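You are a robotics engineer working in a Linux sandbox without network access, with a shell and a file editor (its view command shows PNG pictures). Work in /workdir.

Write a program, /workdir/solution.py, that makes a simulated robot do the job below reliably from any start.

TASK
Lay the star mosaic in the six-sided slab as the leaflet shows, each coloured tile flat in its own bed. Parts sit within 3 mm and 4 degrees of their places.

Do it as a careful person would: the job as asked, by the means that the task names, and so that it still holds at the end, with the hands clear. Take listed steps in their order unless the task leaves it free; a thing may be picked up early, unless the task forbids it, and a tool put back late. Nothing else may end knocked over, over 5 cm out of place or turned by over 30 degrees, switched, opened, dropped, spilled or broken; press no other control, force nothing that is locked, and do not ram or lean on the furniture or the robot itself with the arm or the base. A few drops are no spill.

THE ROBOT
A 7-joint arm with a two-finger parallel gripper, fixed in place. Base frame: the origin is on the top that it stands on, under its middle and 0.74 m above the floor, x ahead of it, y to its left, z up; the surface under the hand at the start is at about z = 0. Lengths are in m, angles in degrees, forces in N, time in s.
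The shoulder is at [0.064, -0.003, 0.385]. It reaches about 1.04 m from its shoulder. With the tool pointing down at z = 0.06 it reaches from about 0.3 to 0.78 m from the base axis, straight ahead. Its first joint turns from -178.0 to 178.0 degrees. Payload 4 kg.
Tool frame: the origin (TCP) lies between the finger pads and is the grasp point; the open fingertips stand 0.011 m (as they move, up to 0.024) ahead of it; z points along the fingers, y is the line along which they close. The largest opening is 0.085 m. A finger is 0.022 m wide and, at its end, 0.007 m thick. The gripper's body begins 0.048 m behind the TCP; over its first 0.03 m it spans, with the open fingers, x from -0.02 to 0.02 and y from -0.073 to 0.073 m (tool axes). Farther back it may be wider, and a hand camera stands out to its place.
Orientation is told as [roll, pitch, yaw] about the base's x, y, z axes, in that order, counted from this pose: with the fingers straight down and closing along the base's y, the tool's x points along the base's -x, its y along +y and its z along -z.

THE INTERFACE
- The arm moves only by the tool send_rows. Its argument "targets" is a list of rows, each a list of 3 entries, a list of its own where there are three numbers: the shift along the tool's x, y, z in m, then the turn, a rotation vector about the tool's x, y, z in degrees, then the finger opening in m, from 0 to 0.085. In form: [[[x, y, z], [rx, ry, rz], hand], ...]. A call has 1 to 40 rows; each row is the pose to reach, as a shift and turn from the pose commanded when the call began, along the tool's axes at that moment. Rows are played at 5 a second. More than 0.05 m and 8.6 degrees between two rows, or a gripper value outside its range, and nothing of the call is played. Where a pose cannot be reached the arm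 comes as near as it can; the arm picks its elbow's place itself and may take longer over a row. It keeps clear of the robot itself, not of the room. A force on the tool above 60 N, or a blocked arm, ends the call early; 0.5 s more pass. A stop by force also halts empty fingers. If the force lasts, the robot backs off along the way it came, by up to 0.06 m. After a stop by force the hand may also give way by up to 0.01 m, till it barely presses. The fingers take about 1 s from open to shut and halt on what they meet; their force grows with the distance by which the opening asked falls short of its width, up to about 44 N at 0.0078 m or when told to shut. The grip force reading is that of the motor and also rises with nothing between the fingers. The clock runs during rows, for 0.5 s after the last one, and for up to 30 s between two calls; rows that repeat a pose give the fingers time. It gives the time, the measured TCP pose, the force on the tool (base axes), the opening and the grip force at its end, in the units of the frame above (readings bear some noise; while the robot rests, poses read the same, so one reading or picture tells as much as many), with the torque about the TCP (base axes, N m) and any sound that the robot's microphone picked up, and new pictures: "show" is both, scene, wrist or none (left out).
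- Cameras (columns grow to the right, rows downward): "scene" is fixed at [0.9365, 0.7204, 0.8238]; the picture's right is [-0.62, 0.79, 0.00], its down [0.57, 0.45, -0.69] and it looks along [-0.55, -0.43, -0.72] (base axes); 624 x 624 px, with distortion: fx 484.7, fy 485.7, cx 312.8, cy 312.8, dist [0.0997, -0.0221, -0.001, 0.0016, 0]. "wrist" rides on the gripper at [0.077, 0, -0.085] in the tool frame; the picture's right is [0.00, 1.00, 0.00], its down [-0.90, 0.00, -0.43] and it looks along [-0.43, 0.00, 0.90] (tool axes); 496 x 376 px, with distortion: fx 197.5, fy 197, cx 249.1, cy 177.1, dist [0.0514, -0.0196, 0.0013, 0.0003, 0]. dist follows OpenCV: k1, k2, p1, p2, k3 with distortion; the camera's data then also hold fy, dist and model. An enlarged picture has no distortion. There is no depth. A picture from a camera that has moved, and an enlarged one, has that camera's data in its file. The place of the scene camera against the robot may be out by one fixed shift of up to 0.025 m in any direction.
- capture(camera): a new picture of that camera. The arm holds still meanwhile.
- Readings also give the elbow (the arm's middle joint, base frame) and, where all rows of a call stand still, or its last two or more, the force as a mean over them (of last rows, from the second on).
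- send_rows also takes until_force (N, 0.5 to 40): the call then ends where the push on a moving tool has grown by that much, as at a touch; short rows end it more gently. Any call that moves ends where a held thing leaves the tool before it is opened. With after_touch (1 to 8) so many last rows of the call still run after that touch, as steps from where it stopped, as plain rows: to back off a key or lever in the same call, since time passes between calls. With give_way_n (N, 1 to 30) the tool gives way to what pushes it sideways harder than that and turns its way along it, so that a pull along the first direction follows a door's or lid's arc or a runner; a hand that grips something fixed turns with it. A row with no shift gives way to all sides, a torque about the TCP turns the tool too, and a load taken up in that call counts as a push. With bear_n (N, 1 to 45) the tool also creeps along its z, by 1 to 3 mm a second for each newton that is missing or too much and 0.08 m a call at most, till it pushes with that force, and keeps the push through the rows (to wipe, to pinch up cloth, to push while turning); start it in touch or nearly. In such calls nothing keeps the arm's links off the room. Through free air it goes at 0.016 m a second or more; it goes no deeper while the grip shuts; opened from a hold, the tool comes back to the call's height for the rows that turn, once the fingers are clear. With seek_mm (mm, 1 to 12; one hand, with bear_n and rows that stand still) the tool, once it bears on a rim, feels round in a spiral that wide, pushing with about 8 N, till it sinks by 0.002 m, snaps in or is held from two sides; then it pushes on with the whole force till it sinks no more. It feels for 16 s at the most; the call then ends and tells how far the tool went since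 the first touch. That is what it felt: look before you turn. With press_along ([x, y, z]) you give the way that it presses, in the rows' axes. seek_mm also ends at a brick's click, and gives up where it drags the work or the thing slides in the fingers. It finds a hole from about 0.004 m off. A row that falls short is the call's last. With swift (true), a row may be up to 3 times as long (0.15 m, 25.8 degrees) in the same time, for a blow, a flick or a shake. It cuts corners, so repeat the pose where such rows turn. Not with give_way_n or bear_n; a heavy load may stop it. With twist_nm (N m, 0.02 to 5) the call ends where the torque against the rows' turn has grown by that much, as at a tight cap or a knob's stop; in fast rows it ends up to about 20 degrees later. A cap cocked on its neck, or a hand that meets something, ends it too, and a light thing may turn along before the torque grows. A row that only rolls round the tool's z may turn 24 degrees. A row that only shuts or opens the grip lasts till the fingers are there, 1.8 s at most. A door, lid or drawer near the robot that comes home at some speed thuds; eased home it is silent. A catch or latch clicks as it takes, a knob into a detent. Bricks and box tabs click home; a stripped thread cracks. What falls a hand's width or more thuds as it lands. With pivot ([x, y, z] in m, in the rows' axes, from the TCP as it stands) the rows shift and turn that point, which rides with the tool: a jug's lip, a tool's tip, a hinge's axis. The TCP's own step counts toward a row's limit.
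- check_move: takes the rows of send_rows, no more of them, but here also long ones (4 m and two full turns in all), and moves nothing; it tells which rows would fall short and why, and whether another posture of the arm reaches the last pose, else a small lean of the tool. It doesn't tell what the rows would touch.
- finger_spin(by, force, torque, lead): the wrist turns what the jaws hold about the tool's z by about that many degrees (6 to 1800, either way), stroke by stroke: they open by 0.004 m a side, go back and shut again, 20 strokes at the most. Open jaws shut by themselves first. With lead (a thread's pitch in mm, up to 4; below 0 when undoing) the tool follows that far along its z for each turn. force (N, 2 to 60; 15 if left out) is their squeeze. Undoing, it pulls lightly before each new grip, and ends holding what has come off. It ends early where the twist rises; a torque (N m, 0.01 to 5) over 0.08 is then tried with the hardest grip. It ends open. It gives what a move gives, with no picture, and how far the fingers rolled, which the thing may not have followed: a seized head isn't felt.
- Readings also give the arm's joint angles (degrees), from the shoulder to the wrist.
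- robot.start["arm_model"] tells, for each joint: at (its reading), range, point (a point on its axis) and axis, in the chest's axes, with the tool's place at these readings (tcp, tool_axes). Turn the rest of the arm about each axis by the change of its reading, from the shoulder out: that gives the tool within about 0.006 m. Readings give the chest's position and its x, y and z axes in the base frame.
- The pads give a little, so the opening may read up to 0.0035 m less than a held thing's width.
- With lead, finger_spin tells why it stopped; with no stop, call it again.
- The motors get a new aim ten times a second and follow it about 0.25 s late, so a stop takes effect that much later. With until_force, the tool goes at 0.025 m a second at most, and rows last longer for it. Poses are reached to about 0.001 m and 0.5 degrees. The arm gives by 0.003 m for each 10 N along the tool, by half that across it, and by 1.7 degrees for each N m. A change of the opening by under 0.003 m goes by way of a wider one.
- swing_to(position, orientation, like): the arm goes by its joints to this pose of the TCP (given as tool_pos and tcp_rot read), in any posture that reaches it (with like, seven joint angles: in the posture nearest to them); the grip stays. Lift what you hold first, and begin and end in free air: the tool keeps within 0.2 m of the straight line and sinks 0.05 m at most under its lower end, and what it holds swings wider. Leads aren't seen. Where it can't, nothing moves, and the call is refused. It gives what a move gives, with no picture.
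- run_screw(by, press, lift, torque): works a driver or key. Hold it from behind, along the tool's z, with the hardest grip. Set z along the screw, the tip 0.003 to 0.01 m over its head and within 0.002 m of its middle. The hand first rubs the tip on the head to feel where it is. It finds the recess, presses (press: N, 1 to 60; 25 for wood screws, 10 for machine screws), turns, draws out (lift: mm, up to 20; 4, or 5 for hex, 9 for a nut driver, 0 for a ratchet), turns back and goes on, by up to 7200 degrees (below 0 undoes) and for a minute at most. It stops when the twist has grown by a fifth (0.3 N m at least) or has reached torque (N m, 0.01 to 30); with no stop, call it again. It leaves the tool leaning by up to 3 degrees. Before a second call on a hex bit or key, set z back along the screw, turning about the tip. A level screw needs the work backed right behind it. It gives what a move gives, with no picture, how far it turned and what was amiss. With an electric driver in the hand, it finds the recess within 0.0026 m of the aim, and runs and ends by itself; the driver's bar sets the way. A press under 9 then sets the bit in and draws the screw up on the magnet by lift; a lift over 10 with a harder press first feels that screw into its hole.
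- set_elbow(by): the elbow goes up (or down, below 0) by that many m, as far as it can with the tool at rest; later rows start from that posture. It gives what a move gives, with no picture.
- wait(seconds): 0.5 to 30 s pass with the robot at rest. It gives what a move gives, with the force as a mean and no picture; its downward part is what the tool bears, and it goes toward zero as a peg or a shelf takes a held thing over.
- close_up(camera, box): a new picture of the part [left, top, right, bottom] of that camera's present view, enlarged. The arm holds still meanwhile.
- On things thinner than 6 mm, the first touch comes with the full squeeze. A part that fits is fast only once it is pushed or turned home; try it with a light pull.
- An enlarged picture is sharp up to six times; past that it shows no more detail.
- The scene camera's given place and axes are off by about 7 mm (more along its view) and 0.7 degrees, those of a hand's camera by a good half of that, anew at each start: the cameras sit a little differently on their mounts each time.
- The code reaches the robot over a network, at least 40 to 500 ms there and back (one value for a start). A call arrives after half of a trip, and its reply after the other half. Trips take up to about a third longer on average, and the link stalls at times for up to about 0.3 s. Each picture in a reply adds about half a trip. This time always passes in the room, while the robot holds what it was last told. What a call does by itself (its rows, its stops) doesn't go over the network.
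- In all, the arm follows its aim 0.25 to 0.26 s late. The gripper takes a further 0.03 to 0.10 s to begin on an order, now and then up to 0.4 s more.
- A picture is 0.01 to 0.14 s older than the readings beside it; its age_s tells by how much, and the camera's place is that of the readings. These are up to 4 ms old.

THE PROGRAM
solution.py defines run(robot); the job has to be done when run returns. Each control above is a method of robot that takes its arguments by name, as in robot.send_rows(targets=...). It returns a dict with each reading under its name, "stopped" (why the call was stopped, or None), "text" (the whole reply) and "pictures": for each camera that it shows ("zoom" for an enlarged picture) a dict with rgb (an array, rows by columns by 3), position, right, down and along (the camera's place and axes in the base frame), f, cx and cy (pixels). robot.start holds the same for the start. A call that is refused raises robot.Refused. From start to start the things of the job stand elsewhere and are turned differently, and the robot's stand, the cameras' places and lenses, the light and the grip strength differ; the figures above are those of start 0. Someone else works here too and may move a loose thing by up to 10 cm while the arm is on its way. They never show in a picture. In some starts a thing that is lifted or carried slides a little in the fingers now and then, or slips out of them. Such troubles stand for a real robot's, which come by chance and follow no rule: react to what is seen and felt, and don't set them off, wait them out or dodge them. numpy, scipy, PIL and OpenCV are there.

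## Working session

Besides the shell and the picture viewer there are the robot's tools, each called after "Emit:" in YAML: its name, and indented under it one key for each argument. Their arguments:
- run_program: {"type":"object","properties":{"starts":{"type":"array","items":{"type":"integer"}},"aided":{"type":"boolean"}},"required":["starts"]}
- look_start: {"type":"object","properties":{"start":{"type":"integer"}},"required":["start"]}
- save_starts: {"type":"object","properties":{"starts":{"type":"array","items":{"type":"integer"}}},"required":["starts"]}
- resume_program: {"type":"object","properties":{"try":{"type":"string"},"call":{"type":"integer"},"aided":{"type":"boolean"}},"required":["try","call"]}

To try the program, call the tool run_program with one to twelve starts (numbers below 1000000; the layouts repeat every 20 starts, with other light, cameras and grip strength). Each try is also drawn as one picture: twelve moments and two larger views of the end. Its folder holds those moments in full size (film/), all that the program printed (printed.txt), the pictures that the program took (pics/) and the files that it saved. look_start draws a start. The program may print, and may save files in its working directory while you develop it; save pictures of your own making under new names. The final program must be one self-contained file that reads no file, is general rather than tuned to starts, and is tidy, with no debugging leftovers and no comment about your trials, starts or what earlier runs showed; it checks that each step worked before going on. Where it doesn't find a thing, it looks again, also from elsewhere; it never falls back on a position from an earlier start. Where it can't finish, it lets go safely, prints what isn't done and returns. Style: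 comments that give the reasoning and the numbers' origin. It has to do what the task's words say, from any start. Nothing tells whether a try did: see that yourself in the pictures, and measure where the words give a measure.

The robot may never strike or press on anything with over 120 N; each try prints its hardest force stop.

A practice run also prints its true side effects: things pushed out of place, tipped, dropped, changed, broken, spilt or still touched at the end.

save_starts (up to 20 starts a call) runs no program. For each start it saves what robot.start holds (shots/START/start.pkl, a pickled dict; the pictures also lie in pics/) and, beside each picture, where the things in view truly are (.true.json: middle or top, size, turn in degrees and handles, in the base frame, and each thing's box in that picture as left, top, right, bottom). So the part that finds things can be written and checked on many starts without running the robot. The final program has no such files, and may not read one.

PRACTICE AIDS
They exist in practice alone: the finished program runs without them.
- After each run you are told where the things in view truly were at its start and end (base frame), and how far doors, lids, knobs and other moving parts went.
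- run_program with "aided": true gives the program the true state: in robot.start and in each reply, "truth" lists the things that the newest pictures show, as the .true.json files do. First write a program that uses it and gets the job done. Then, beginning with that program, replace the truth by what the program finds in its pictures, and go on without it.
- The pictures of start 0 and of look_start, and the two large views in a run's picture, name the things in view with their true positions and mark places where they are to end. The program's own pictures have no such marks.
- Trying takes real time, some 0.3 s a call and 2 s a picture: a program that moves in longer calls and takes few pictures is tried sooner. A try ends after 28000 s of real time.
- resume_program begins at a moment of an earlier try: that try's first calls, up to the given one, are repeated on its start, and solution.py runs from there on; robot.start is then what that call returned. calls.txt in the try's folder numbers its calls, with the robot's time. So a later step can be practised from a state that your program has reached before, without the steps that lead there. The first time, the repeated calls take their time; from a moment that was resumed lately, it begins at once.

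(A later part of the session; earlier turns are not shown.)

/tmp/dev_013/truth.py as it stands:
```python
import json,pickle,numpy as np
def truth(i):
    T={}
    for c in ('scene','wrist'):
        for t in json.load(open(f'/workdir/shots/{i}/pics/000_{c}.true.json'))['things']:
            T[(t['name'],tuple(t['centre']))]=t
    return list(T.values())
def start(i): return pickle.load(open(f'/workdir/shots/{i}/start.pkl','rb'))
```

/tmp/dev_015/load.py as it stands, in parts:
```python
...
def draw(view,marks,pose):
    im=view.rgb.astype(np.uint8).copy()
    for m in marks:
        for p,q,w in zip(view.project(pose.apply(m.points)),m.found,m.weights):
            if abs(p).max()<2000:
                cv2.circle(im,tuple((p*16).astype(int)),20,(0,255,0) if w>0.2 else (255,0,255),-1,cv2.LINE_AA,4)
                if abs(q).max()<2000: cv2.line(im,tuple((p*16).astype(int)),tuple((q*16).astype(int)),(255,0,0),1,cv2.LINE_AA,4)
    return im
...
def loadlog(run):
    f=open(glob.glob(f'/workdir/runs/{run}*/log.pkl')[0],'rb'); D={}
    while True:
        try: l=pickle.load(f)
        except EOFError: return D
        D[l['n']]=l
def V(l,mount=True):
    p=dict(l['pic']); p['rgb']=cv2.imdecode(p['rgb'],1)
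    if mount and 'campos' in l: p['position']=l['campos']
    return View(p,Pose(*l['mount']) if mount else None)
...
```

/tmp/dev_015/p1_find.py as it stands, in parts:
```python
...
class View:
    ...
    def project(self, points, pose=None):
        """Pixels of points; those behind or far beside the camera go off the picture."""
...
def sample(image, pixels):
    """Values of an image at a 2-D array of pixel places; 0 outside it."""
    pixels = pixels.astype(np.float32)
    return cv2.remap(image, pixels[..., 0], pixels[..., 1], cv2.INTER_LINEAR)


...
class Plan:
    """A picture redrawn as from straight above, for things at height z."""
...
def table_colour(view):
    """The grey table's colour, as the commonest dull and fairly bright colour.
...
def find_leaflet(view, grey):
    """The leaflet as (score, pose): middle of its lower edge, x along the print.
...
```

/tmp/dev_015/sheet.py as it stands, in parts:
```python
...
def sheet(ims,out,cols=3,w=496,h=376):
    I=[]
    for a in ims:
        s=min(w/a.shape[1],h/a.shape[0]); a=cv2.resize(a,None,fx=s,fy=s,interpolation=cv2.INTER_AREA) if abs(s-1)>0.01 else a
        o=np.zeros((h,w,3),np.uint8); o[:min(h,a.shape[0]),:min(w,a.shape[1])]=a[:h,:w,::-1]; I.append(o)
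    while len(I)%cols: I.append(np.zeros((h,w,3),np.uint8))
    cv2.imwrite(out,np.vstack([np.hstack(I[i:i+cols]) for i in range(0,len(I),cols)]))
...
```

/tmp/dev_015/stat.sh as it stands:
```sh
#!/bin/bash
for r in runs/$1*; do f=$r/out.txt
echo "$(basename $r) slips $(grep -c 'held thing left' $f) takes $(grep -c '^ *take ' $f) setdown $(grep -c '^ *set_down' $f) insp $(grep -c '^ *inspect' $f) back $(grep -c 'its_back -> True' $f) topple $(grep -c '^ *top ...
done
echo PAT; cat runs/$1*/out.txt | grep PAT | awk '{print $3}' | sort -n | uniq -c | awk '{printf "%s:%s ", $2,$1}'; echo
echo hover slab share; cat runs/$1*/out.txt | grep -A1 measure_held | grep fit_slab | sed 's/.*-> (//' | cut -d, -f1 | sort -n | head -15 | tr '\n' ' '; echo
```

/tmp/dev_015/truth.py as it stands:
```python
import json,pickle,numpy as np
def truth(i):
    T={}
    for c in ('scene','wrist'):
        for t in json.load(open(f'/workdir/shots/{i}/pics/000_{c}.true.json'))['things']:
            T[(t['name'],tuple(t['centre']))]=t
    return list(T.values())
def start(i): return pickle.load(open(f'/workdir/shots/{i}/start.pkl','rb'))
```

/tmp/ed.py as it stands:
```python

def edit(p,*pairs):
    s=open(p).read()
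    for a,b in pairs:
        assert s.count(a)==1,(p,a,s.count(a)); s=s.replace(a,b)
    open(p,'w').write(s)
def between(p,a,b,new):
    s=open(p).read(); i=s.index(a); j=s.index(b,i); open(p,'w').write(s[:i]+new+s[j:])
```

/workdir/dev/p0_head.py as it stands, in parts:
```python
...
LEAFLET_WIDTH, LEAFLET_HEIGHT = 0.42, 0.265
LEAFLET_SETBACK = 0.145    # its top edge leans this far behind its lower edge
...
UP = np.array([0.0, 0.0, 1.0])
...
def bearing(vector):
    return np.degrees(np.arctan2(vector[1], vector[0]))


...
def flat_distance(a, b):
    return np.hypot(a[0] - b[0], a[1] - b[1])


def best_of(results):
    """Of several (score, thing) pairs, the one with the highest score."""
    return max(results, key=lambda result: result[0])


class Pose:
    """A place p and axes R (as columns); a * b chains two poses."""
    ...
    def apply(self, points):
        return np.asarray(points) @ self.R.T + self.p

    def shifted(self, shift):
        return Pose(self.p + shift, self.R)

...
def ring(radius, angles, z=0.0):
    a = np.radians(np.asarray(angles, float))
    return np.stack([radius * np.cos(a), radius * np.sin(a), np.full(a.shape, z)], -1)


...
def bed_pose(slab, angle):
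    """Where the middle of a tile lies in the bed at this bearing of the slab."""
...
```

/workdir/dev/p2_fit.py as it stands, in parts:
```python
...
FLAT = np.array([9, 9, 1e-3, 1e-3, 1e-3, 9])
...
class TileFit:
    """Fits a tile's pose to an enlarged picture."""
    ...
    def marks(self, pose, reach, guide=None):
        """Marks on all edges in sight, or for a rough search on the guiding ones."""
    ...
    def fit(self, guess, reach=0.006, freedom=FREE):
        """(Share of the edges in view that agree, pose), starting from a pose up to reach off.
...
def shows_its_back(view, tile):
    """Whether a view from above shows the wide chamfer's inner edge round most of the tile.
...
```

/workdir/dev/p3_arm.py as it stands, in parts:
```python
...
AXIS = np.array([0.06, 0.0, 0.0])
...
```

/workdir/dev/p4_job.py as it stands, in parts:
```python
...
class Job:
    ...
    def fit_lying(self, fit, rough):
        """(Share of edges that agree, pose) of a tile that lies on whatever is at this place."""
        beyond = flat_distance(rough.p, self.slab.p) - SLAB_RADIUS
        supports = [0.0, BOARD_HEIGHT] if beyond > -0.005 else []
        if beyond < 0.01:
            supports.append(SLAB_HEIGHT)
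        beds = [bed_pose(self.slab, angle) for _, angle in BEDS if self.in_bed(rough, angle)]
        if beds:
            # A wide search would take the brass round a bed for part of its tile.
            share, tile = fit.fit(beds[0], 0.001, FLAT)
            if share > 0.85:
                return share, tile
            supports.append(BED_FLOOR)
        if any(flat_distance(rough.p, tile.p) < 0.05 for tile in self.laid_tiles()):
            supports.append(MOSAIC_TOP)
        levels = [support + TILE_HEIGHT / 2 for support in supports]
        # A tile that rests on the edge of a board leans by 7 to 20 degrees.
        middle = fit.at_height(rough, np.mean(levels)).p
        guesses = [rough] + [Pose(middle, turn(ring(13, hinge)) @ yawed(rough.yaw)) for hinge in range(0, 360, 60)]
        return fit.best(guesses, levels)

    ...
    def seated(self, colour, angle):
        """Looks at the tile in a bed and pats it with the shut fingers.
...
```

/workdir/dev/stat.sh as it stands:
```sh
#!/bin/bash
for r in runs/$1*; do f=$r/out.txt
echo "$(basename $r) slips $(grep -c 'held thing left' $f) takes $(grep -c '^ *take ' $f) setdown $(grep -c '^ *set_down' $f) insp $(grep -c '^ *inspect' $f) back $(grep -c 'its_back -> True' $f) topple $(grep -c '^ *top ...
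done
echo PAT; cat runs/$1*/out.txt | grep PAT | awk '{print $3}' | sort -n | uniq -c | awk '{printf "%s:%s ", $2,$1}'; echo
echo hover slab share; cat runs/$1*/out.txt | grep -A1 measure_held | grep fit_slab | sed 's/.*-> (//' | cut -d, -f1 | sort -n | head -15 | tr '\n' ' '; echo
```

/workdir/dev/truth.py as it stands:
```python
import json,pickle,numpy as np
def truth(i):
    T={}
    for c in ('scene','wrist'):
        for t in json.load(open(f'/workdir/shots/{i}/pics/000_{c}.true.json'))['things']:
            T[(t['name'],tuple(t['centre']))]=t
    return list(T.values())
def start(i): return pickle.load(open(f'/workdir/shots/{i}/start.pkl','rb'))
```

Emit:
run_program:
  starts: [141,142,144,145]
  aided: true

```text
start 141: the program ran to its end; ended at 980 s after 862 calls; force stops 0; side effects: none; picture: runs/017_start141/film.png
truly, at the start (base frame, m): six-sided slab middle [0.316, 0.199, 0.009], turned 92.0 degrees; yellow tile middle [0.471, -0.216, 0.011], turned 180.0 degrees; red tile middle [0.281, 0.444, 0.015], turned -98.0 degrees; yellow tile middle [0.309, 0.531, 0.015], turned 158.0 degrees; red tile middle [0.31, -0.034, 0.015], turned 66.0 degrees; yellow tile middle [0.428, -0.002, 0.015], turned 44.0 degrees; red tile middle [0.512, 0.592, 0.007], turned -47.0 degrees; blue tile middle [0.313, -0.231, 0.015], turned 91.0 degrees; teal tile middle [0.427, 0.38, 0.015], turned 87.0 degrees; white tile middle [0.564, -0.075, 0.007], turned 66.0 degrees; blue tile middle [0.293, 0.669, 0.011], turned -142.0 degrees; teal tile middle [0.186, -0.061, 0.007], turned -77.0 degrees; white tile middle [0.396, 0.505, 0.015], turned -97.0 degrees; mosaic leaflet middle [0.114, 0.573, 0.133], turned 87.0 degrees; second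 tile board middle [0.35, 0.505, 0.004], turned 90.0 degrees
truly, at the end (base frame, m): six-sided slab middle [0.316, 0.199, 0.009], turned 92.0 degrees; yellow tile middle [0.359, 0.199, 0.021], turned -179.0 degrees; red tile middle [0.336, 0.237, 0.021], turned -118.0 degrees; yellow tile middle [0.296, 0.161, 0.021], turned 62.0 degrees; red tile middle [0.339, 0.162, 0.021], turned -58.0 degrees; yellow tile middle [0.293, 0.237, 0.021], turned -58.0 degrees; red tile middle [0.272, 0.197, 0.021], turned 2.0 degrees; blue tile middle [0.313, 0.273, 0.021], turned -178.0 degrees; teal tile middle [0.381, 0.164, 0.021], turned 61.0 degrees; white tile middle [0.253, 0.159, 0.021], turned 122.0 degrees; blue tile middle [0.319, 0.124, 0.021], turned -178.0 degrees; teal tile middle [0.25, 0.234, 0.021], turned 61.0 degrees; white tile middle [0.38, 0.238, 0.021], turned -59.0 degrees; second tile board middle [0.35, 0.505, 0.004], turned 90.0 degrees
All twelve tiles lie in their beds.
sim time 980 real 890 cpu 76 pictures 154

start 142: the program ran to its end; ended at 886 s after 814 calls; force stops 0; side effects: none; picture: runs/017_start142/film.png
truly, at the start (base frame, m): six-sided slab middle [0.335, 0.2, 0.009], turned 90.0 degrees; yellow tile middle [0.53, -0.19, 0.007], turned 33.0 degrees; red tile middle [0.447, 0.488, 0.014], turned 33.0 degrees; yellow tile middle [0.591, 0.264, 0.007], turned -142.0 degrees; red tile middle [0.457, -0.009, 0.007], turned -108.0 degrees; yellow tile middle [0.336, 0.029, 0.015], turned 19.0 degrees; red tile middle [0.308, 0.384, 0.015], turned 27.0 degrees; blue tile middle [0.241, -0.256, 0.007], turned -76.0 degrees; teal tile middle [0.322, 0.611, 0.015], turned -139.0 degrees; white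 tile middle [0.515, 0.132, 0.007], turned 46.0 degrees; blue tile middle [0.329, 0.513, 0.015], turned 10.0 degrees; teal tile middle [0.147, 0.024, 0.007], turned -88.0 degrees; white tile middle [0.55, 0.511, 0.007], turned 149.0 degrees; mosaic leaflet middle [0.105, 0.569, 0.133], turned 95.0 degrees; second tile board middle [0.355, 0.495, 0.004], turned 90.0 degrees
truly, at the end (base frame, m): six-sided slab middle [0.335, 0.2, 0.009], turned 90.0 degrees; yellow tile middle [0.312, 0.163, 0.021], turned 60.0 degrees; red tile middle [0.356, 0.163, 0.021], turned 121.0 degrees; yellow tile middle [0.379, 0.2, 0.021], turned 1.0 degrees; red tile middle [0.357, 0.237, 0.021], turned -120.0 degrees; yellow tile middle [0.314, 0.236, 0.021], turned 120.0 degrees; red tile middle [0.29, 0.2, 0.021], turned 0.0 degrees; blue tile middle [0.336, 0.275, 0.021], turned 0.0 degrees; teal tile middle [0.27, 0.237, 0.021], turned 59.0 degrees; white tile middle [0.269, 0.162, 0.021], turned -60.0 degrees; blue tile middle [0.334, 0.125, 0.021], turned 1.0 degrees; teal tile middle [0.4, 0.162, 0.021], turned 60.0 degrees; white tile middle [0.401, 0.237, 0.021], turned 121.0 degrees; second tile board middle [0.355, 0.495, 0.004], turned 90.0 degrees
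All twelve tiles lie in their beds.
sim time 886 real 807 cpu 61 pictures 140

start 144: the program ran to its end; ended at 773 s after 612 calls; force stops 0; side effects: none; picture: runs/017_start144/film.png
truly, at the start (base frame, m): six-sided slab middle [0.315, 0.205, 0.009], turned 90.0 degrees; yellow tile middle [0.429, -0.001, 0.015], turned 17.0 degrees; red tile middle [0.628, 0.31, 0.007], turned -9.0 degrees; yellow tile middle [0.379, 0.37, 0.015], turned -172.0 degrees; red tile middle [0.241, -0.109, 0.011], turned 7.0 degrees; yellow tile middle [0.61, 0.011, 0.007], turned 74.0 degrees; red tile middle [0.537, 0.469, 0.007], turned -22.0 degrees; blue tile middle [0.247, -0.294, 0.007], turned 102.0 degrees; teal tile middle [0.395, 0.454, 0.015], turned 170.0 degrees; white tile middle [0.345, -0.155, 0.015], turned -180.0 degrees; blue tile middle [0.317, 0.649, 0.012], turned 154.0 degrees; teal tile middle [0.145, 0.091, 0.007], turned 160.0 degrees; white tile middle [0.518, 0.148, 0.007], turned 71.0 degrees; first tile board middle [0.355, -0.095, 0.004], turned 90.0 degrees
truly, at the end (base frame, m): six-sided slab middle [0.315, 0.205, 0.009], turned 90.0 degrees; yellow tile middle [0.358, 0.205, 0.021], turned 0.0 degrees; red tile middle [0.272, 0.206, 0.021], turned 0.0 degrees; yellow tile middle [0.293, 0.243, 0.021], turned 120.0 degrees; red tile middle [0.337, 0.242, 0.021], turned 60.0 degrees; yellow tile middle [0.294, 0.168, 0.021], turned 60.0 degrees; red tile middle [0.336, 0.168, 0.021], turned 120.0 degrees; blue tile middle [0.315, 0.131, 0.021], turned -180.0 degrees; teal tile middle [0.381, 0.169, 0.021], turned 61.0 degrees; white tile middle [0.251, 0.167, 0.021], turned 121.0 degrees; blue tile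 middle [0.316, 0.281, 0.021], turned -180.0 degrees; teal tile middle [0.25, 0.242, 0.021], turned 60.0 degrees; white tile middle [0.38, 0.243, 0.021], turned -60.0 degrees; second tile board middle [0.355, 0.495, 0.004], turned 90.0 degrees
All twelve tiles lie in their beds.
sim time 773 real 675 cpu 64 pictures 120

start 145: the program ran to its end; ended at 953 s after 806 calls; force stops 0; side effects: none; picture: runs/017_start145/film.png
truly, at the start (base frame, m): six-sided slab middle [0.42, 0.111, 0.009], turned -169.0 degrees; yellow tile middle [0.454, -0.287, 0.015], turned 14.0 degrees; red tile middle [0.538, 0.532, 0.007], turned -91.0 degrees; yellow tile middle [0.294, 0.364, 0.015], turned 119.0 degrees; red tile middle [0.296, -0.159, 0.015], turned 176.0 degrees; yellow tile middle [0.371, -0.4, 0.007], turned 122.0 degrees; red tile middle [0.401, 0.495, 0.015], turned -86.0 degrees; blue tile middle [0.348, -0.283, 0.015], turned 26.0 degrees; teal tile middle [0.419, 0.291, 0.015], turned -135.0 degrees; white tile middle [0.358, -0.065, 0.015], turned 38.0 degrees; blue tile middle [0.322, 0.517, 0.015], turned 16.0 degrees; teal tile middle [0.15, -0.196, 0.007], turned -130.0 degrees; white tile middle [0.425, 0.376, 0.015], turned -2.0 degrees; second tile board middle [0.355, 0.395, 0.004], turned 90.0 degrees; mosaic leaflet middle [0.105, 0.439, 0.133], turned 96.0 degrees
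truly, at the end (base frame, m): six-sided slab middle [0.42, 0.111, 0.009], turned -169.0 degrees; yellow tile middle [0.461, 0.097, 0.021], turned 161.0 degrees; red tile middle [0.429, 0.068, 0.021], turned -78.0 degrees; yellow tile middle [0.411, 0.154, 0.021], turned 101.0 degrees; red tile middle [0.379, 0.124, 0.021], turned 161.0 degrees; yellow tile middle [0.388, 0.083, 0.021], turned -139.0 degrees; red tile middle [0.453, 0.139, 0.021], turned -139.0 degrees; blue tile middle [0.443, 0.182, 0.021], turned -20.0 degrees; teal tile middle [0.371, 0.167, 0.021], turned -139.0 degrees; white tile middle [0.493, 0.126, 0.021], turned 101.0 degrees; blue tile middle [0.396, 0.04, 0.021], turned -18.0 degrees; teal tile middle [0.469, 0.055, 0.021], turned 41.0 degrees; white tile middle [0.347, 0.097, 0.021], turned -78.0 degrees; second tile board middle [0.355, 0.395, 0.004], turned 90.0 degrees
All twelve tiles lie in their beds.
sim time 953 real 814 cpu 61 pictures 145
```

```bash
cd /workdir && cat > dev/sum.sh <<'EOF'
#!/bin/bash
for r in runs/$1*; do echo -n "== $r"; grep -h "TEST\|right_wrist\|^fill\|held thing\|square_up\|set_down\|topple\|clear_bed\|its_back -> True\|^= -> False\|seated.*-> False\|find_slab_again" $r/out.txt | awk '{printf "%s ", ($1=="fill"? "\n" $2 $3 $4 ":" : ($1=="STOPPED"||$1=="NOTE"? "SLIP" : ($1=="TEST"? "["$2"]": ($1=="="? "FAILED":$1))))}' | grep -v ': $' ; echo; done
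EOF
chmod +x dev/sum.sh; dev/stat.sh 017; dev/sum.sh 017
```

```text
017_start141 slips 0 takes 22 setdown 7 insp 13 back 1 topple 0 sq 2 refind 6 wrist 1 gofalse 8 heldfalse 0 | [-0.05  0.   -0.3 ] [err [ 0.1 -0.1 -9. ] y-0.4 tilt0 s
017_start142 slips 0 takes 20 setdown 6 insp 12 back 0 topple 0 sq 1 refind 5 wrist 0 gofalse 15 heldfalse 0 | [ 0.14  0.48 -0.41] [err [ 0. -0. -9.] y0.1 tilt0 six-s
017_start144 slips 2 takes 17 setdown 1 insp 4 back 0 topple 0 sq 0 refind 4 wrist 0 gofalse 1 heldfalse 0 | [-0.5  -0.3  -0.65] [err [ 0.4  0.2 -9. ] y0.3 tilt0 si
017_start145 slips 0 takes 22 setdown 6 insp 13 back 1 topple 0 sq 2 refind 5 wrist 0 gofalse 0 heldfalse 0 | [-0.32  0.35  0.18] [err [-0.2 -0.1 -9. ] y0.1 tilt0 si
PAT
-0.7:1 -0.5:5 -0.4:27 -0.3:33 -0.2:22 -0.1:8 2.2:1 3.3:1 3.4:1 3.5:1 4.6:1 
hover slab share
0.050 0.067 0.100 0.100 0.109 0.177 0.192 0.196 0.537 0.619 0.725 0.825 0.830 0.846 0.850 
== runs/017_start141[planted] 
yellow30@84: find_slab_again set_down clear_bed shows_its_back set_down [planted] 
yellow150@206: set_down clear_bed set_down 
red90@321: right_wrist [slab] 
red210@377: find_slab_again [planted] 
red330@437: set_down clear_bed set_down 
blue0@520: [offset] [offset] find_slab_again square_up 
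blue180@584: set_down 
teal60@652: [slab] 
teal240@686: find_slab_again 
white120@728: [offset] find_slab_again square_up 
white300@806: find_slab_again 

== runs/017_start142[planted] 
yellow30@82: set_down clear_bed find_slab_again square_up [planted] 
yellow150@179: set_down clear_bed set_down 
red90@320: [slab] 
red210@359: find_slab_again [planted] 
red330@417: set_down clear_bed set_down 
blue0@503: [offset] 
blue180@537: find_slab_again 
teal60@584: [slab] 
teal240@622: set_down find_slab_again 
white120@700: [offset] 
white300@744: find_slab_again 

== runs/017_start144SLIP 
yellow150@112: SLIP 
red90@205: [slab] 
red210@242: find_slab_again 
blue0@339: [offset] find_slab_again [offset] 
teal60@422: set_down [slab] 
teal240@479: find_slab_again 
white120@520: [offset] [offset] 
white300@558: find_slab_again 

== runs/017_start145[planted] 
yellow30@81: set_down clear_bed shows_its_back set_down [planted] 
yellow150@212: set_down clear_bed set_down 
red90@347: [slab] 
red210@383: find_slab_again [planted] 
red330@450: set_down clear_bed set_down 
blue0@543: [offset] find_slab_again square_up 
teal60@657: [slab] 
teal240@696: find_slab_again 
white120@738: [offset] [offset] find_slab_again square_up 
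white300@800: find_slab_again 
```

```bash
cd /workdir && for r in 017_start141 017_start145; do awk '/^fill yellow 30/{p=1} /^fill yellow 150/{p=0} p' runs/$r/out.txt | grep -v "feel -> True\|grip 0\|ELBOW\|colour_of\|= -> \(True\|None\)\|go -> True" | cut -c1-150 | head -36; echo; done;  grep -B3 -A3 right_wrist runs/017_start141/out.txt | cut -c1-150
```

```text
fill yellow 30 @84
  note_tiles -> (r1.46(308,-34),w1.29(558,-78),y1.25(424,-4),y1.07(472,-210)) #12 n=4
  take yellow <424.1 -4.1 9.0 y50.0 t0.0> 30 (lay,move) @87
    best -> (0.929,<428.2 -1.9 15.0 y44.1 t0.0>) #13 [err [ 0.2  0.1 -0. ] y0.1 tilt0 yellow]
    close_on <428.2 -1.9 15.0 y44.1 t0.0> (<428.2 -1.9 36.6 y74.1 t0.0>,120,lay) @92
  = -> (<428.2 -1.9 36.6 y74.1 t0.0>,120,lay) 
  lay yellow 30 @98
      best -> (0.971,<292.5 235.1 41.5 y121.6 t0.0>) #14 [err [0.5 1.1 0.5] y0.6 tilt0 yellow]
    measure_held -> True <-0.4 0.6 21.5 y29.6 t0.4>
    fit_slab -> (0.537,<316.3 199.7 -0.0 y91.9 t0.0>) #15 [err [ 0.3  0.7 -9. ] y-0.1 tilt0 six-si]
    find_slab_again @101
      find_slab -> (0.844,<315.1 197.9 0.0 y33.0 t0.0>) 
      fit_slab -> (0.896,<316.2 198.9 0.0 y91.6 t0.0>) #17 [err [ 0.2 -0.1 -9. ] y-0.4 tilt0 six-si]
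      best -> (0.964,<293.5 236.3 42.5 y-58.5 t0.0>) #18 [err [-0.5 -0.7  0.5] y0.5 tilt1 yellow]
    measure_held -> True <-0.6 0.3 21.5 y29.5 t0.5>
      STOPPED stopped in row 3: the force on the tool changed by as much as was aske [0.2, -1.1, 0.7]
    feel -> False err [-0.9 -0.4 13.9] F[0.2, -1.1, 0.7]
  = -> False 
  set_down False @113
      STOPPED stopped in row 9: the force on the tool changed by as much as was aske [1.1, -0.3, 0.6]
    feel -> False err [1.4 1.6 4.5] F[1.1, -0.3, 0.6]
  clear_bed yellow 30 @120
    note_tiles -> (t1.49(430,382),y1.28(290,246),r1.17(282,442),w0.98(388,314)) #20 n=4
  note_tiles -> (t1.49(428,378),y1.24(290,240),r1.11(278,448)) #21 n=3
  inspect yellow <289.5 239.7 9.0 y120.0 t0.0> @128
    best -> (0.952,<293.7 243.0 24.9 y120.4 t7.8>) #22 [err [-1.3 -1.   1.9] y0.4 tilt9 yellow]
    shows_its_back -> True [err [-1.3 -1.   1.9] y0.4 tilt9 yellow]
  = -> (<293.7 243.0 24.9 y120.4 t7.8>,(turn,move)) 
  take yellow <293.7 243.0 24.9 y120.4 t7.8> 30 (turn,move) @130
    best -> (0.987,<294.4 243.9 25.4 y119.8 t8.9>) #23 [err [-0.6 -0.1  2.4] y-0.2 tilt9 yellow]
    best -> (0.955,<293.9 243.7 25.6 y119.8 t6.5>) #24 [err [-1.1 -0.3  2.6] y-0.2 tilt9 yellow]
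    close_on <293.9 243.7 25.6 y119.8 t6.5> (<292.9 241.7 45.1 y-90.2 t6.5>,60,move) @138
  = -> (<292.9 241.7 45.1 y-90.2 t6.5>,60,move) 
  set_down False @143
      STOPPED stopped in row 8: the force on the tool changed by as much as was aske [-0.3, -0.2, 0.8]
    feel -> False err [-0.7  0.2  6.8] F[-0.3, -0.2, 0.8]

fill yellow 30 @81
  note_tiles -> (y1.50(374,-396),r1.50(292,-156),b1.47(346,-284),y1.37(452,-288)) #12 n=4
  take yellow <451.8 -288.1 9.0 y10.0 t0.0> 30 (lay,move) @84
    best -> (0.987,<454.4 -286.6 15.0 y13.6 t0.0>) #13 [err [0.4 0.4 0. ] y-0.4 tilt0 yellow]
    close_on <454.4 -286.6 15.0 y13.6 t0.0> (<454.4 -286.6 36.6 y43.6 t0.0>,120,lay) @90
  = -> (<454.4 -286.6 36.6 y43.6 t0.0>,120,lay) 
  lay yellow 30 @96
      best -> (0.978,<410.9 152.3 42.1 y101.3 t0.0>) #14 [err [-0.1  0.3  0.1] y0.3 tilt0 yellow]
    measure_held -> True <0.3 0.1 21.7 y29.9 t0.2>
    fit_slab -> (0.879,<420.2 110.6 0.0 y71.0 t0.0>) #15 [err [ 0.2 -0.4 -9. ] y0.0 tilt0 six-si]
      STOPPED stopped in row 4: the force on the tool changed by as much as was aske [0.1, -0.3, 0.6]
    feel -> False err [0.2 1.1 9.4] F[0.1, -0.3, 0.6]
  = -> False 
  set_down False @104
      STOPPED stopped in row 10: the force on the tool changed by as much as was ask [-0.2, -0.7, -0.5]
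    feel -> False err [0.5 0.6 4. ] F[-0.2, -0.7, -0.5]
  clear_bed yellow 30 @111
    note_tiles -> (y1.34(562,265),y1.32(410,151)) #17 n=2
  note_tiles -> (y1.34(562,265),y1.32(408,153)) #18 n=2
  inspect yellow <407.5 153.4 9.0 y100.0 t0.0> @116
    best -> (0.947,<411.1 153.8 33.2 y101.6 t5.7>) #19 [err [-0.9 -1.2 12.2] y0.6 tilt0 yellow]
    shows_its_back -> True [err [-0.9 -1.2 12.2] y0.6 tilt0 yellow]
  = -> (<411.1 153.8 33.2 y101.6 t5.7>,(turn,move)) 
  take yellow <411.1 153.8 33.2 y101.6 t5.7> 30 (turn,move) @118
    close_on <411.5 153.1 20.8 y101.7 t0.0> (<411.5 153.1 44.4 y71.7 t0.0>,60,move) @128
  = -> (<411.5 153.1 44.4 y71.7 t0.0>,60,move) 
  set_down False @133
      STOPPED stopped in row 9: the force on the tool changed by as much as was aske [-1.1, -0.9, 0.8]
    feel -> False err [-0.2  3.1  4.4] F[-1.1, -0.9, 0.8]
  note_tiles -> (y1.25(580,7)) #23 n=1
  inspect yellow <580.4 7.1 9.0 y80.0 t0.0> @143
    best -> (0.921,<583.9 8.7 7.0 y74.3 t0.0>) #24 [err [-0.1 -0.3 -0. ] y0.3 tilt0 yellow]
    shows_its_back -> False [err [-0.1 -0.3 -0. ] y0.3 tilt0 yellow]
  = -> (<583.9 8.7 7.0 y74.3 t0.0>,(lay,move)) 
  take yellow <583.9 8.7 7.0 y74.3 t0.0> 30 (lay,move) @145
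    best -> (0.200,<584.3 10.1 15.0 y69.8 t0.0>) #25 [err [32.3 52.1  8. ] y-3.2 tilt0 yellow]

  go -> True [57.84, 0.71, 0.14, -248.16, 0.0, 0.0] j[49, 77, -47, 28, -134, -84, 100] sunk0.03
  note_tiles -> (w1.49(393,504),r0.91(511,592),b1.19(303,672),t1.16(427,378)) #56 n=4
  take red <511.1 591.9 9.0 y130.0 t0.0> 90 (lay,move) @329
      right_wrist -> None [ -52.   35.  -36.  126.   39.   31. -107.]
    go -> True [52.29, 0.74, 0.06, -312.29, 7.4, -6.73] j[42, 81, -35, 32, 29, 66, -137] sunk0.02
    best -> (0.993,<511.5 592.1 7.0 y133.1 t0.0>) #57 [err [-0.5  0.1 -0. ] y0.1 tilt0 red ti]
    go -> True [52.25, 0.74, 0.06, -309.16, 7.75, -6.31] j[41, 81, -36, 32, 29, 66, -134] sunk0.02
```

```bash
cd /workdir && cat > /tmp/t_b.py <<'EOF'
exec(open('/workdir/dev/load.py').read())
ims=[]
for run,n,a in (('017_start145',19,30),('017_start141',22,30),('015_start126',43,150),('016_start140',32,270)):
    l=loadlog(run)[n]; slab=Pose(*l['slab']); v=V(l); fit=TileFit(v,'yellow',l['grey']); bed=bed_pose(slab,a)
    print([(t['centre'],t['tilt']) for t in l['truth'] if t['name']=='yellow tile' and flat_distance(t['centre'],bed.p)<0.02])
    R=[fit.fit(bed.shifted(s),0.001,FLAT) for s in [0*UP,*ring(0.001,range(0,360,60))]]
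    for s,t in R: print(run,n,round(s,2),(t.p*1000).round(1),shows_its_back(v,t))
    t=best_of(R)[1]; ims.append(draw(v,[fit.marks(t,0.001)],t))
sheet(ims,'/workdir/view/a.png',4,496,376)
EOF
python /tmp/t_b.py
```

```text
[([0.412, 0.155, 0.021], 0)]
017_start145 19 0.82 [411.5 152.8  20.8] False
017_start145 19 0.82 [413.  153.9  20.8] False
017_start145 19 0.82 [412.2 155.   20.8] False
017_start145 19 0.71 [411.4 154.5  20.8] False
017_start145 19 0.66 [410.6 153.4  20.8] False
017_start145 19 0.76 [410.9 152.2  20.8] False
017_start145 19 0.82 [411.5 152.8  20.8] False
[([0.295, 0.244, 0.023], 9)]
017_start141 22 0.76 [294.  235.9  20.8] False
017_start141 22 0.73 [294.4 235.6  20.8] False
017_start141 22 0.76 [294.  235.9  20.8] False
017_start141 22 0.74 [294.  236.   20.8] False
017_start141 22 0.55 [292.1 235.2  20.8] False
017_start141 22 0.7 [293.8 234.4  20.8] False
017_start141 22 0.7 [294.  234.3  20.8] False
[([0.258, 0.23, 0.021], 0)]
015_start126 43 0.87 [257.8 229.9  20.8] False
015_start126 43 0.89 [258.  229.9  20.8] False
015_start126 43 0.66 [258.6 230.8  20.8] False
015_start126 43 0.84 [256.9 230.5  20.8] False
015_start126 43 0.76 [256.7 229.7  20.8] True
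015_start126 43 1.0 [257.8 229.8  20.8] False
015_start126 43 0.53 [258.6 228.8  20.8] False
[([0.377, 0.2, 0.021], 0)]
016_start140 32 0.89 [377.4 200.   20.8] False
016_start140 32 0.61 [379.9 199.9  20.8] False
016_start140 32 0.79 [378.7 200.7  20.8] False
016_start140 32 0.79 [378.7 200.7  20.8] False
016_start140 32 0.97 [377.3 199.9  20.8] False
016_start140 32 0.74 [378.5 199.2  20.8] False
016_start140 32 0.74 [378.5 199.2  20.8] False
```

View /workdir/view/a.png

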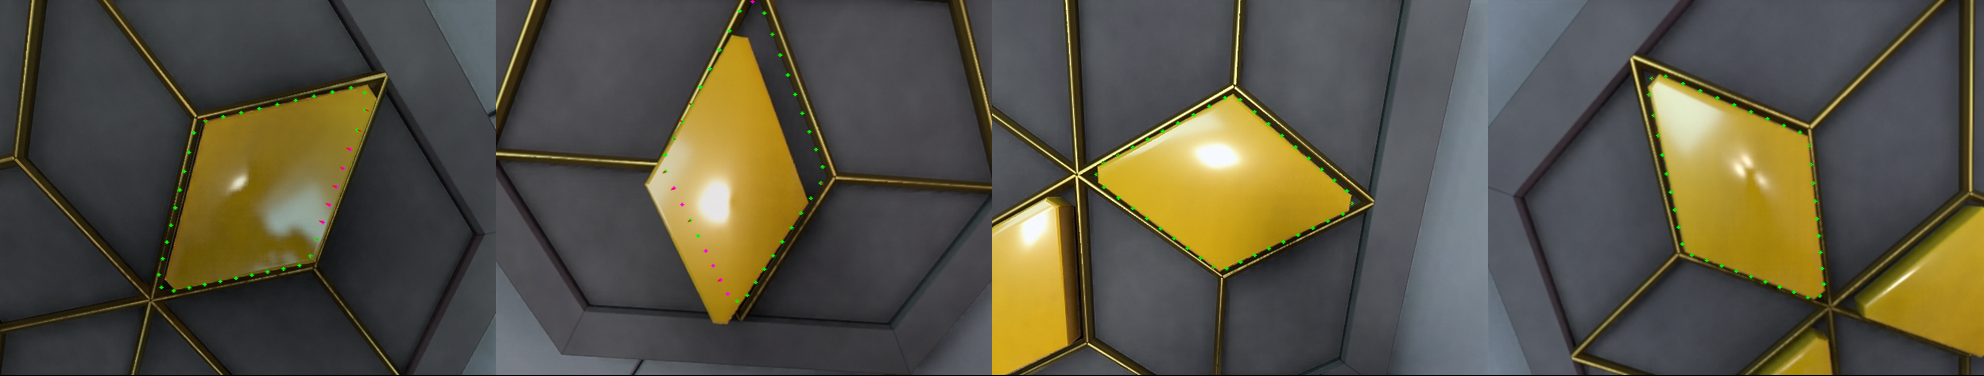

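```bash
cd /workdir && cat > /tmp/e6.py <<'EOF'
exec(open('/tmp/ed.py').read())
J='/workdir/dev/p4_job.py'
edit(J,('''            # A wide search would take the brass round a bed for part of its tile.
            share, tile = fit.fit(beds[0], 0.001, FLAT)
''','''            # A wide search would take the brass round a bed for part of its tile, which has 1 mm of play.
            share, tile = best_of([fit.fit(beds[0].shifted(shift), 0.001, FLAT)
                                   for shift in ring(0.0008, range(0, 360, 45))])
'''))
EOF
python /tmp/e6.py; python - <<'EOF'
import json
for t in json.load(open('/workdir/shots/0/pics/000_scene.true.json')) if True else []:
    print(t if not isinstance(t,dict) else {k:v for k,v in t.items() if k!='box'})
EOF
```

```text
time_s
things
```

View /workdir/runs/017_start145/film.png

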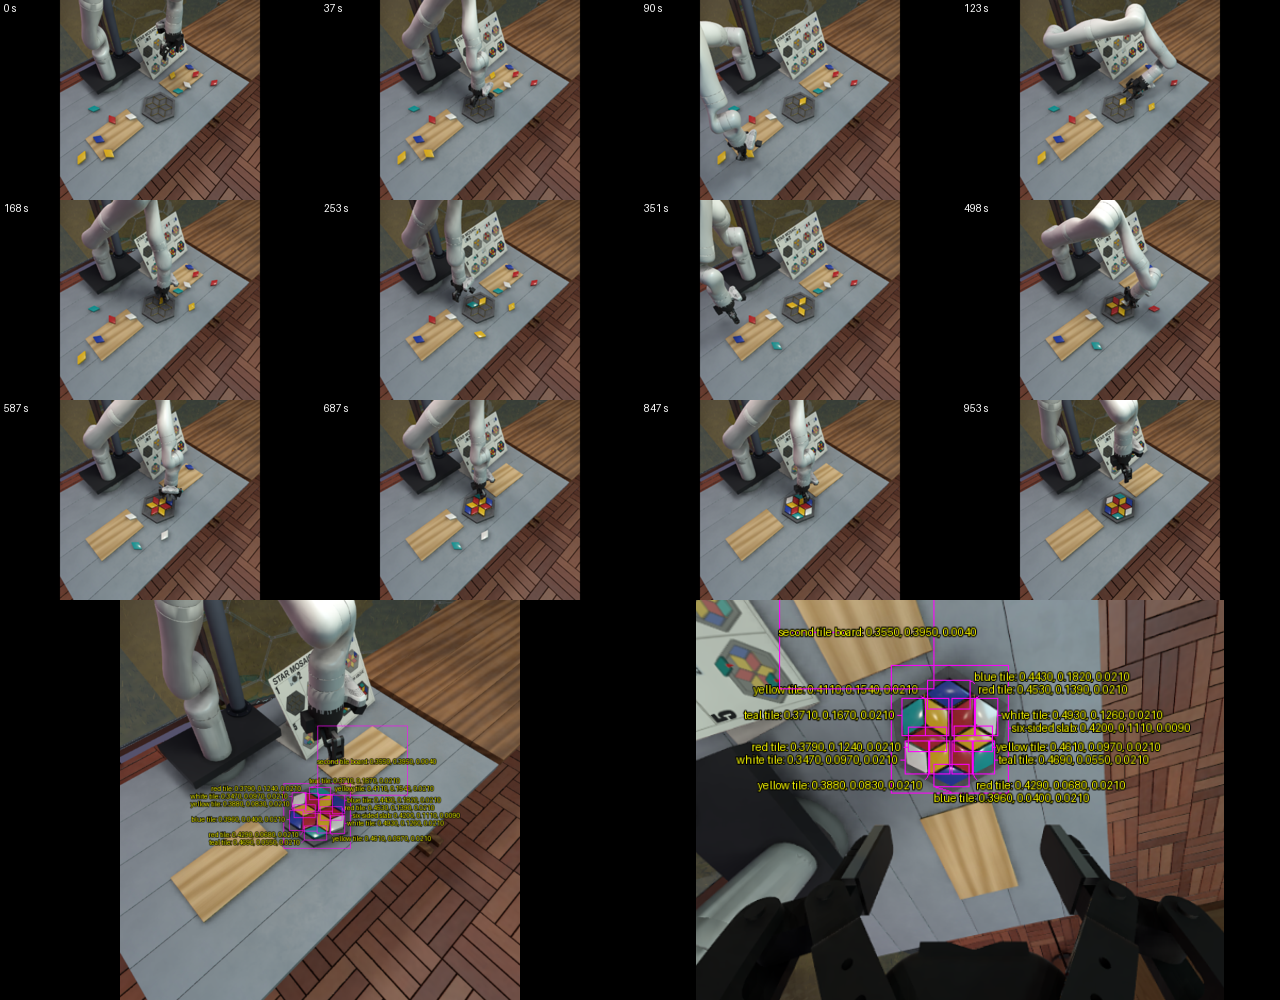

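```bash
cd /workdir && ls view | head -50; cat dev/leaf.py | head -30; python - <<'EOF'
import json,glob
for s in range(20):
    T=json.load(open(f'/workdir/shots/{s}/pics/000_scene.true.json'))['things']
    print(s,[(t['name'][:6],t['yaw']) for t in T if 'slab' in t['name'] or 'leaf' in t['name']],end=' | ')
T=json.load(open('/workdir/shots/0/pics/000_scene.true.json'))['things']
print(); print([t for t in T if 'tile' != t['name'][-4:]])
EOF
```

```text
a.png
sc0.png
sc1.png
sc2.png
sc3.png
sc4.png
wr0.png
wr1.png
import sys; sys.path.insert(0,'dev')
from truth import *; from sheet import sheet
import cv2
from scipy.optimize import least_squares
# leaflet corners in the zoom of run 002 (start 8)
c=json.load(open('runs/002_start8/pics/001_zoom.json')); im=cv2.imread('runs/002_start8/pics/001_zoom.png')[...,::-1]
A=np.array([c['right'],c['down'],c['along']]); C=np.array(c['position'])
def pr(P,d): q=(np.array(P)+d-C)@A.T; return np.c_[c['f']*q[:,0]/q[:,2]+c['cx'],c['f']*q[:,1]/q[:,2]+c['cy']]
uv=np.array([[9,459],[465,473],[589,156],[37,141]])
def quad(x):
    y=np.radians(88); u=np.array([np.cos(y),np.sin(y),0]); v=np.array([np.sin(y),-np.cos(y),0]); o=np.array([0.119,0.462,0])+0.0965*v
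    t=-x[3]*v+[0,0,0.265]
    return np.array([o-0.21*u,o+0.21*u,o+0.21*u+t,o-0.21*u+t])
r=least_squares(lambda x:(pr(quad(x),x[:3])-uv).ravel(),[0,0,0,0.13]); print(r.x,r.fun.round(1))
H=cv2.getPerspectiveTransform(uv.astype(np.float32),np.float32([[0,594],[840,594],[840,0],[0,0]]))
w=cv2.warpPerspective(np.ascontiguousarray(im),H,(840,594))
for x in range(0,840,100): cv2.line(w,(x,585),(x,594),(255,0,0))
cv2.imwrite('view/a.png',w[...,::-1])
0 [('six-si', 90.0), ('mosaic', 89.0)] | 1 [('six-si', 92.0)] | 2 [('six-si', 90.0), ('mosaic', 95.0)] | 3 [('six-si', 4.0)] | 4 [('six-si', 90.0)] | 5 [('six-si', -169.0)] | 6 [('six-si', 90.0)] | 7 [('six-si', -172.0)] | 8 [('six-si', 85.0), ('mosaic', 88.0)] | 9 [('six-si', 94.0)] | 10 [('six-si', 180.0), ('mosaic', 95.0)] | 11 [('six-si', 90.0)] | 12 [('six-si', 90.0), ('mosaic', 87.0)] | 13 [('six-si', 90.0)] | 14 [('six-si', 178.0), ('mosaic', 87.0)] | 15 [('six-si', 178.0), ('mosaic', 89.0)] | 16 [('six-si', 90.0), ('mosaic', 87.0)] | 17 [('six-si', -131.0), ('mosaic', 45.0)] | 18 [('six-si', -8.0)] | 19 [('six-si', 45.0), ('mosaic', 46.0)] | 
[{'name': 'six-sided slab', 'centre': [0.335, 0.2, 0.009], 'size': [0.234, 0.203, 0.018], 'yaw': 90.0, 'tilt': 0, 'foot_top_z': [0.0, 0.019], 'box': [244, 271, 340, 348]}, {'name': 'second tile board', 'centre': [0.348, 0.499, 0.004], 'size': [0.29, 0.17, 0.008], 'yaw': 91.0, 'tilt': 0, 'foot_top_z': [0.0, 0.008], 'box': [321, 321, 491, 450]}, {'name': 'mosaic leaflet', 'centre': [0.106, 0.528, 0.133], 'size': [0.42, 0.193, 0.265], 'yaw': 89.0, 'tilt': 0, 'foot_top_z': [0.0, 0.265], 'box': [369, 167, 630, 395]}]
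```

```bash
cd /workdir && python - <<'EOF'
exec(open('/workdir/dev/load.py').read())
D=loadlog('017_start145')
ims=[]
for n in (3,7):
    l=D[n]; v=V(l); p=Plan(v,0.0185,0.00035,(0.42-0.13,0.111-0.13),(0.42+0.13,0.111+0.13)); im=np.clip((p.rgb-30)*2.2,0,255).astype(np.uint8)[::-1]; ims.append(im)
cv2.imwrite('view/b.png',np.hstack(ims)[...,::-1])
EOF
ls runs/002_start8/pics runs/003_start8/pics | head -40; python dev/leaf.py >/dev/null
```

```text
runs/002_start8/pics:
000_scene.json
000_scene.png
000_wrist.json
000_wrist.png
001_zoom.json
001_zoom.png
002_zoom.json
002_zoom.png
003_zoom.json
003_zoom.png
004_zoom.json
004_zoom.png

runs/003_start8/pics:
000_scene.json
000_scene.png
000_wrist.json
000_wrist.png
004_zoom.json
004_zoom.png
005_wrist.json
005_wrist.png
007_zoom.json
007_zoom.png
010_zoom.json
010_zoom.png
012_zoom.json
012_zoom.png
015_zoom.json
015_zoom.png
017_zoom.json
017_zoom.png
018_zoom.json
018_zoom.png
019_zoom.json
019_zoom.png
044_wrist.json
044_wrist.png
057_wrist.json
```

View /workdir/view/b.png

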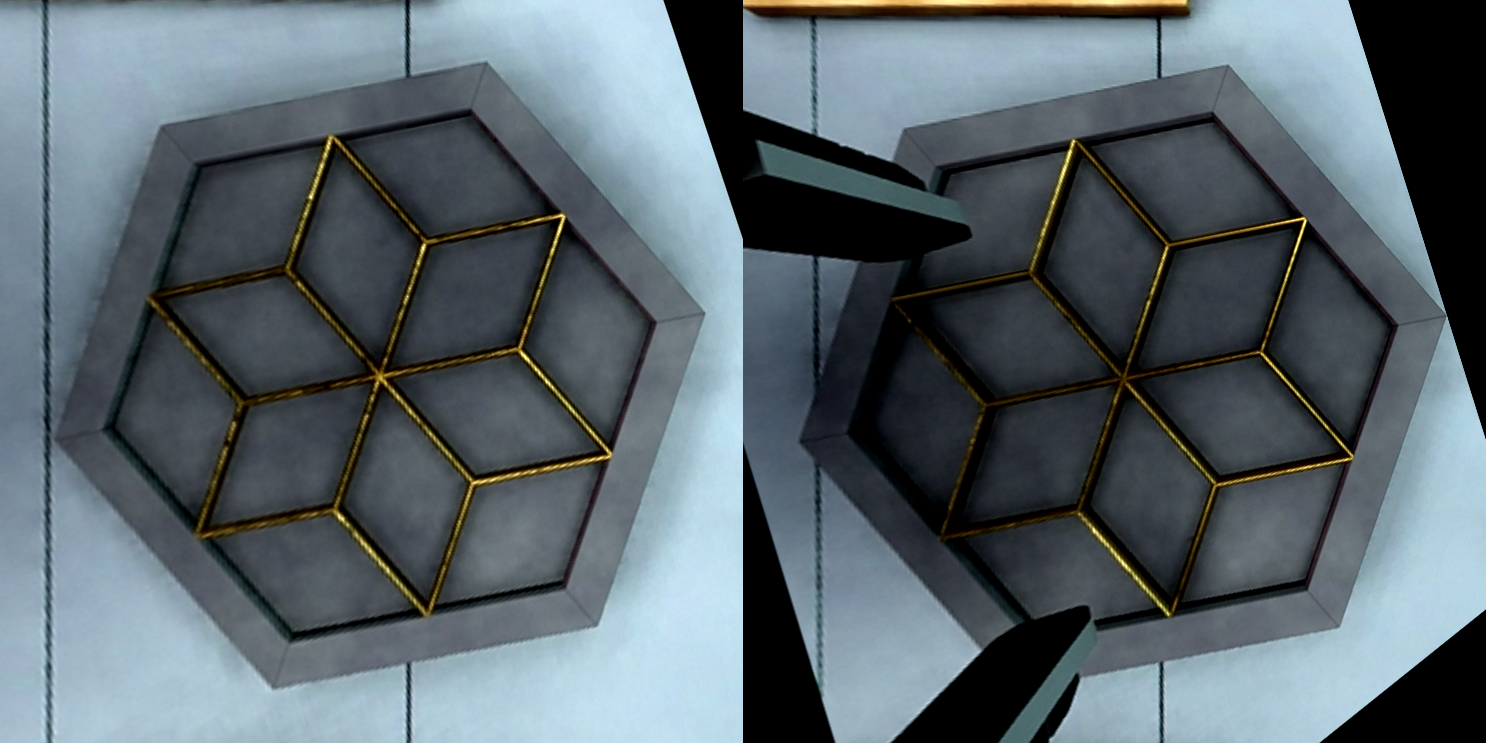

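View /workdir/view/a.png

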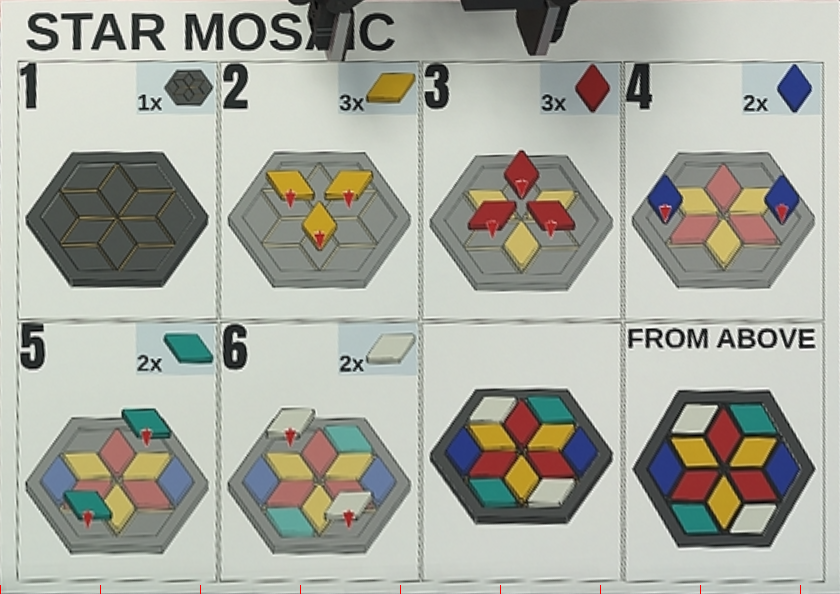

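```bash
cd /workdir && cat > /tmp/t_leaf.py <<'EOF'
exec(open('/workdir/dev/load.py').read())
import re
ims=[];seen=set()
for run in sorted(glob.glob('/workdir/runs/01[34567]*')):
    s=int(run.split('start')[1])
    if s%20 in seen: continue
    f=open(run+'/log.pkl','rb'); L=[pickle.load(f) for _ in range(3)]
    best=None
    for l in L:
        v=V(l,False)
        if v.rgb.shape[0]!=v.rgb.shape[1]: continue
        best=(find_leaflet(v,table_colour(v)),v); break
    (sc,leaf),v=best; seen.add(s%20)
    a,b=np.meshgrid(np.linspace(-0.01,0.22,300),np.linspace(0.46,-0.04,170))
    P=leaf.apply(np.stack([a,b*LEAFLET_SETBACK,b*LEAFLET_HEIGHT],-1))
    im=np.clip(sample(v.rgb,v.project(P))*1.15,0,255).astype(np.uint8); cv2.putText(im,str(s%20),(2,14),0,0.5,(255,0,255),2); ims.append(im)
print(sorted(seen)); sheet(ims,'/workdir/view/a.png',5,300,170)
EOF
python /tmp/t_leaf.py
```

```text
[0, 1, 2, 3, 4, 5, 6, 7, 8, 9, 10, 11, 12, 13, 14, 15, 16, 17, 18, 19]
```

View /workdir/view/a.png

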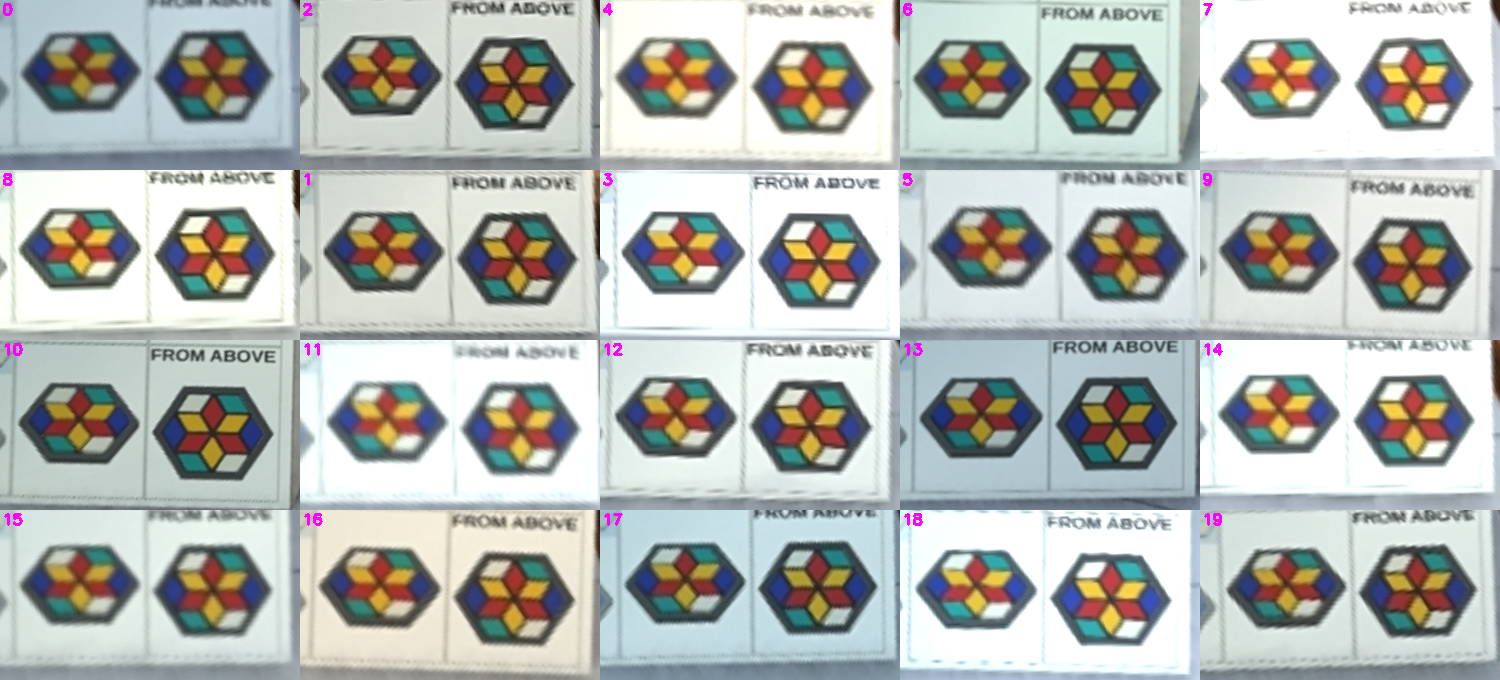

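```bash
cd /workdir && cat > /tmp/t_edge.py <<'EOF'
exec(open('/workdir/dev/load.py').read())
ims=[];seen=set()
for run in sorted(glob.glob('/workdir/runs/01[34567]*')):
    s=int(run.split('start')[1])
    if s%20 in seen: continue
    f=open(run+'/log.pkl','rb'); l=pickle.load(f); v=V(l,False); seen.add(s%20)
    T=json.load(open(f'/workdir/shots/{s%20}/pics/000_scene.true.json'))['things']+l['truth']
    slab=np.array([t for t in T if 'slab' in t['name']][0]['centre'])
    p=Plan(v,0,0.004,(-0.35,-0.8),(1.05,1.0)); im=p.rgb.astype(np.uint8).copy()
    for t in T:
        if not t['name'].endswith('tile'): continue
        a,b=np.array(t['centre']),slab
        pa=[bearing(a-AXIS),flat_distance(a,AXIS)]; pb=[bearing(b-AXIS),flat_distance(b,AXIS)]
        P=np.array([AXIS+ring(r,az) for az,r in np.linspace(pa,pb,30)])
        cv2.polylines(im,[((P[:,:2]-p.low)/p.cell).astype(np.int32)],False,(255,0,255),1)
    im=np.ascontiguousarray(im[::-1]); cv2.putText(im,str(s%20),(2,24),0,0.8,(0,255,0),2); ims.append(im)
sheet(ims,'/workdir/view/a.png',7,280,360)
EOF
sed -i '1i import json' /tmp/t_edge.py; python /tmp/t_edge.py
```

```text
(no output)
```

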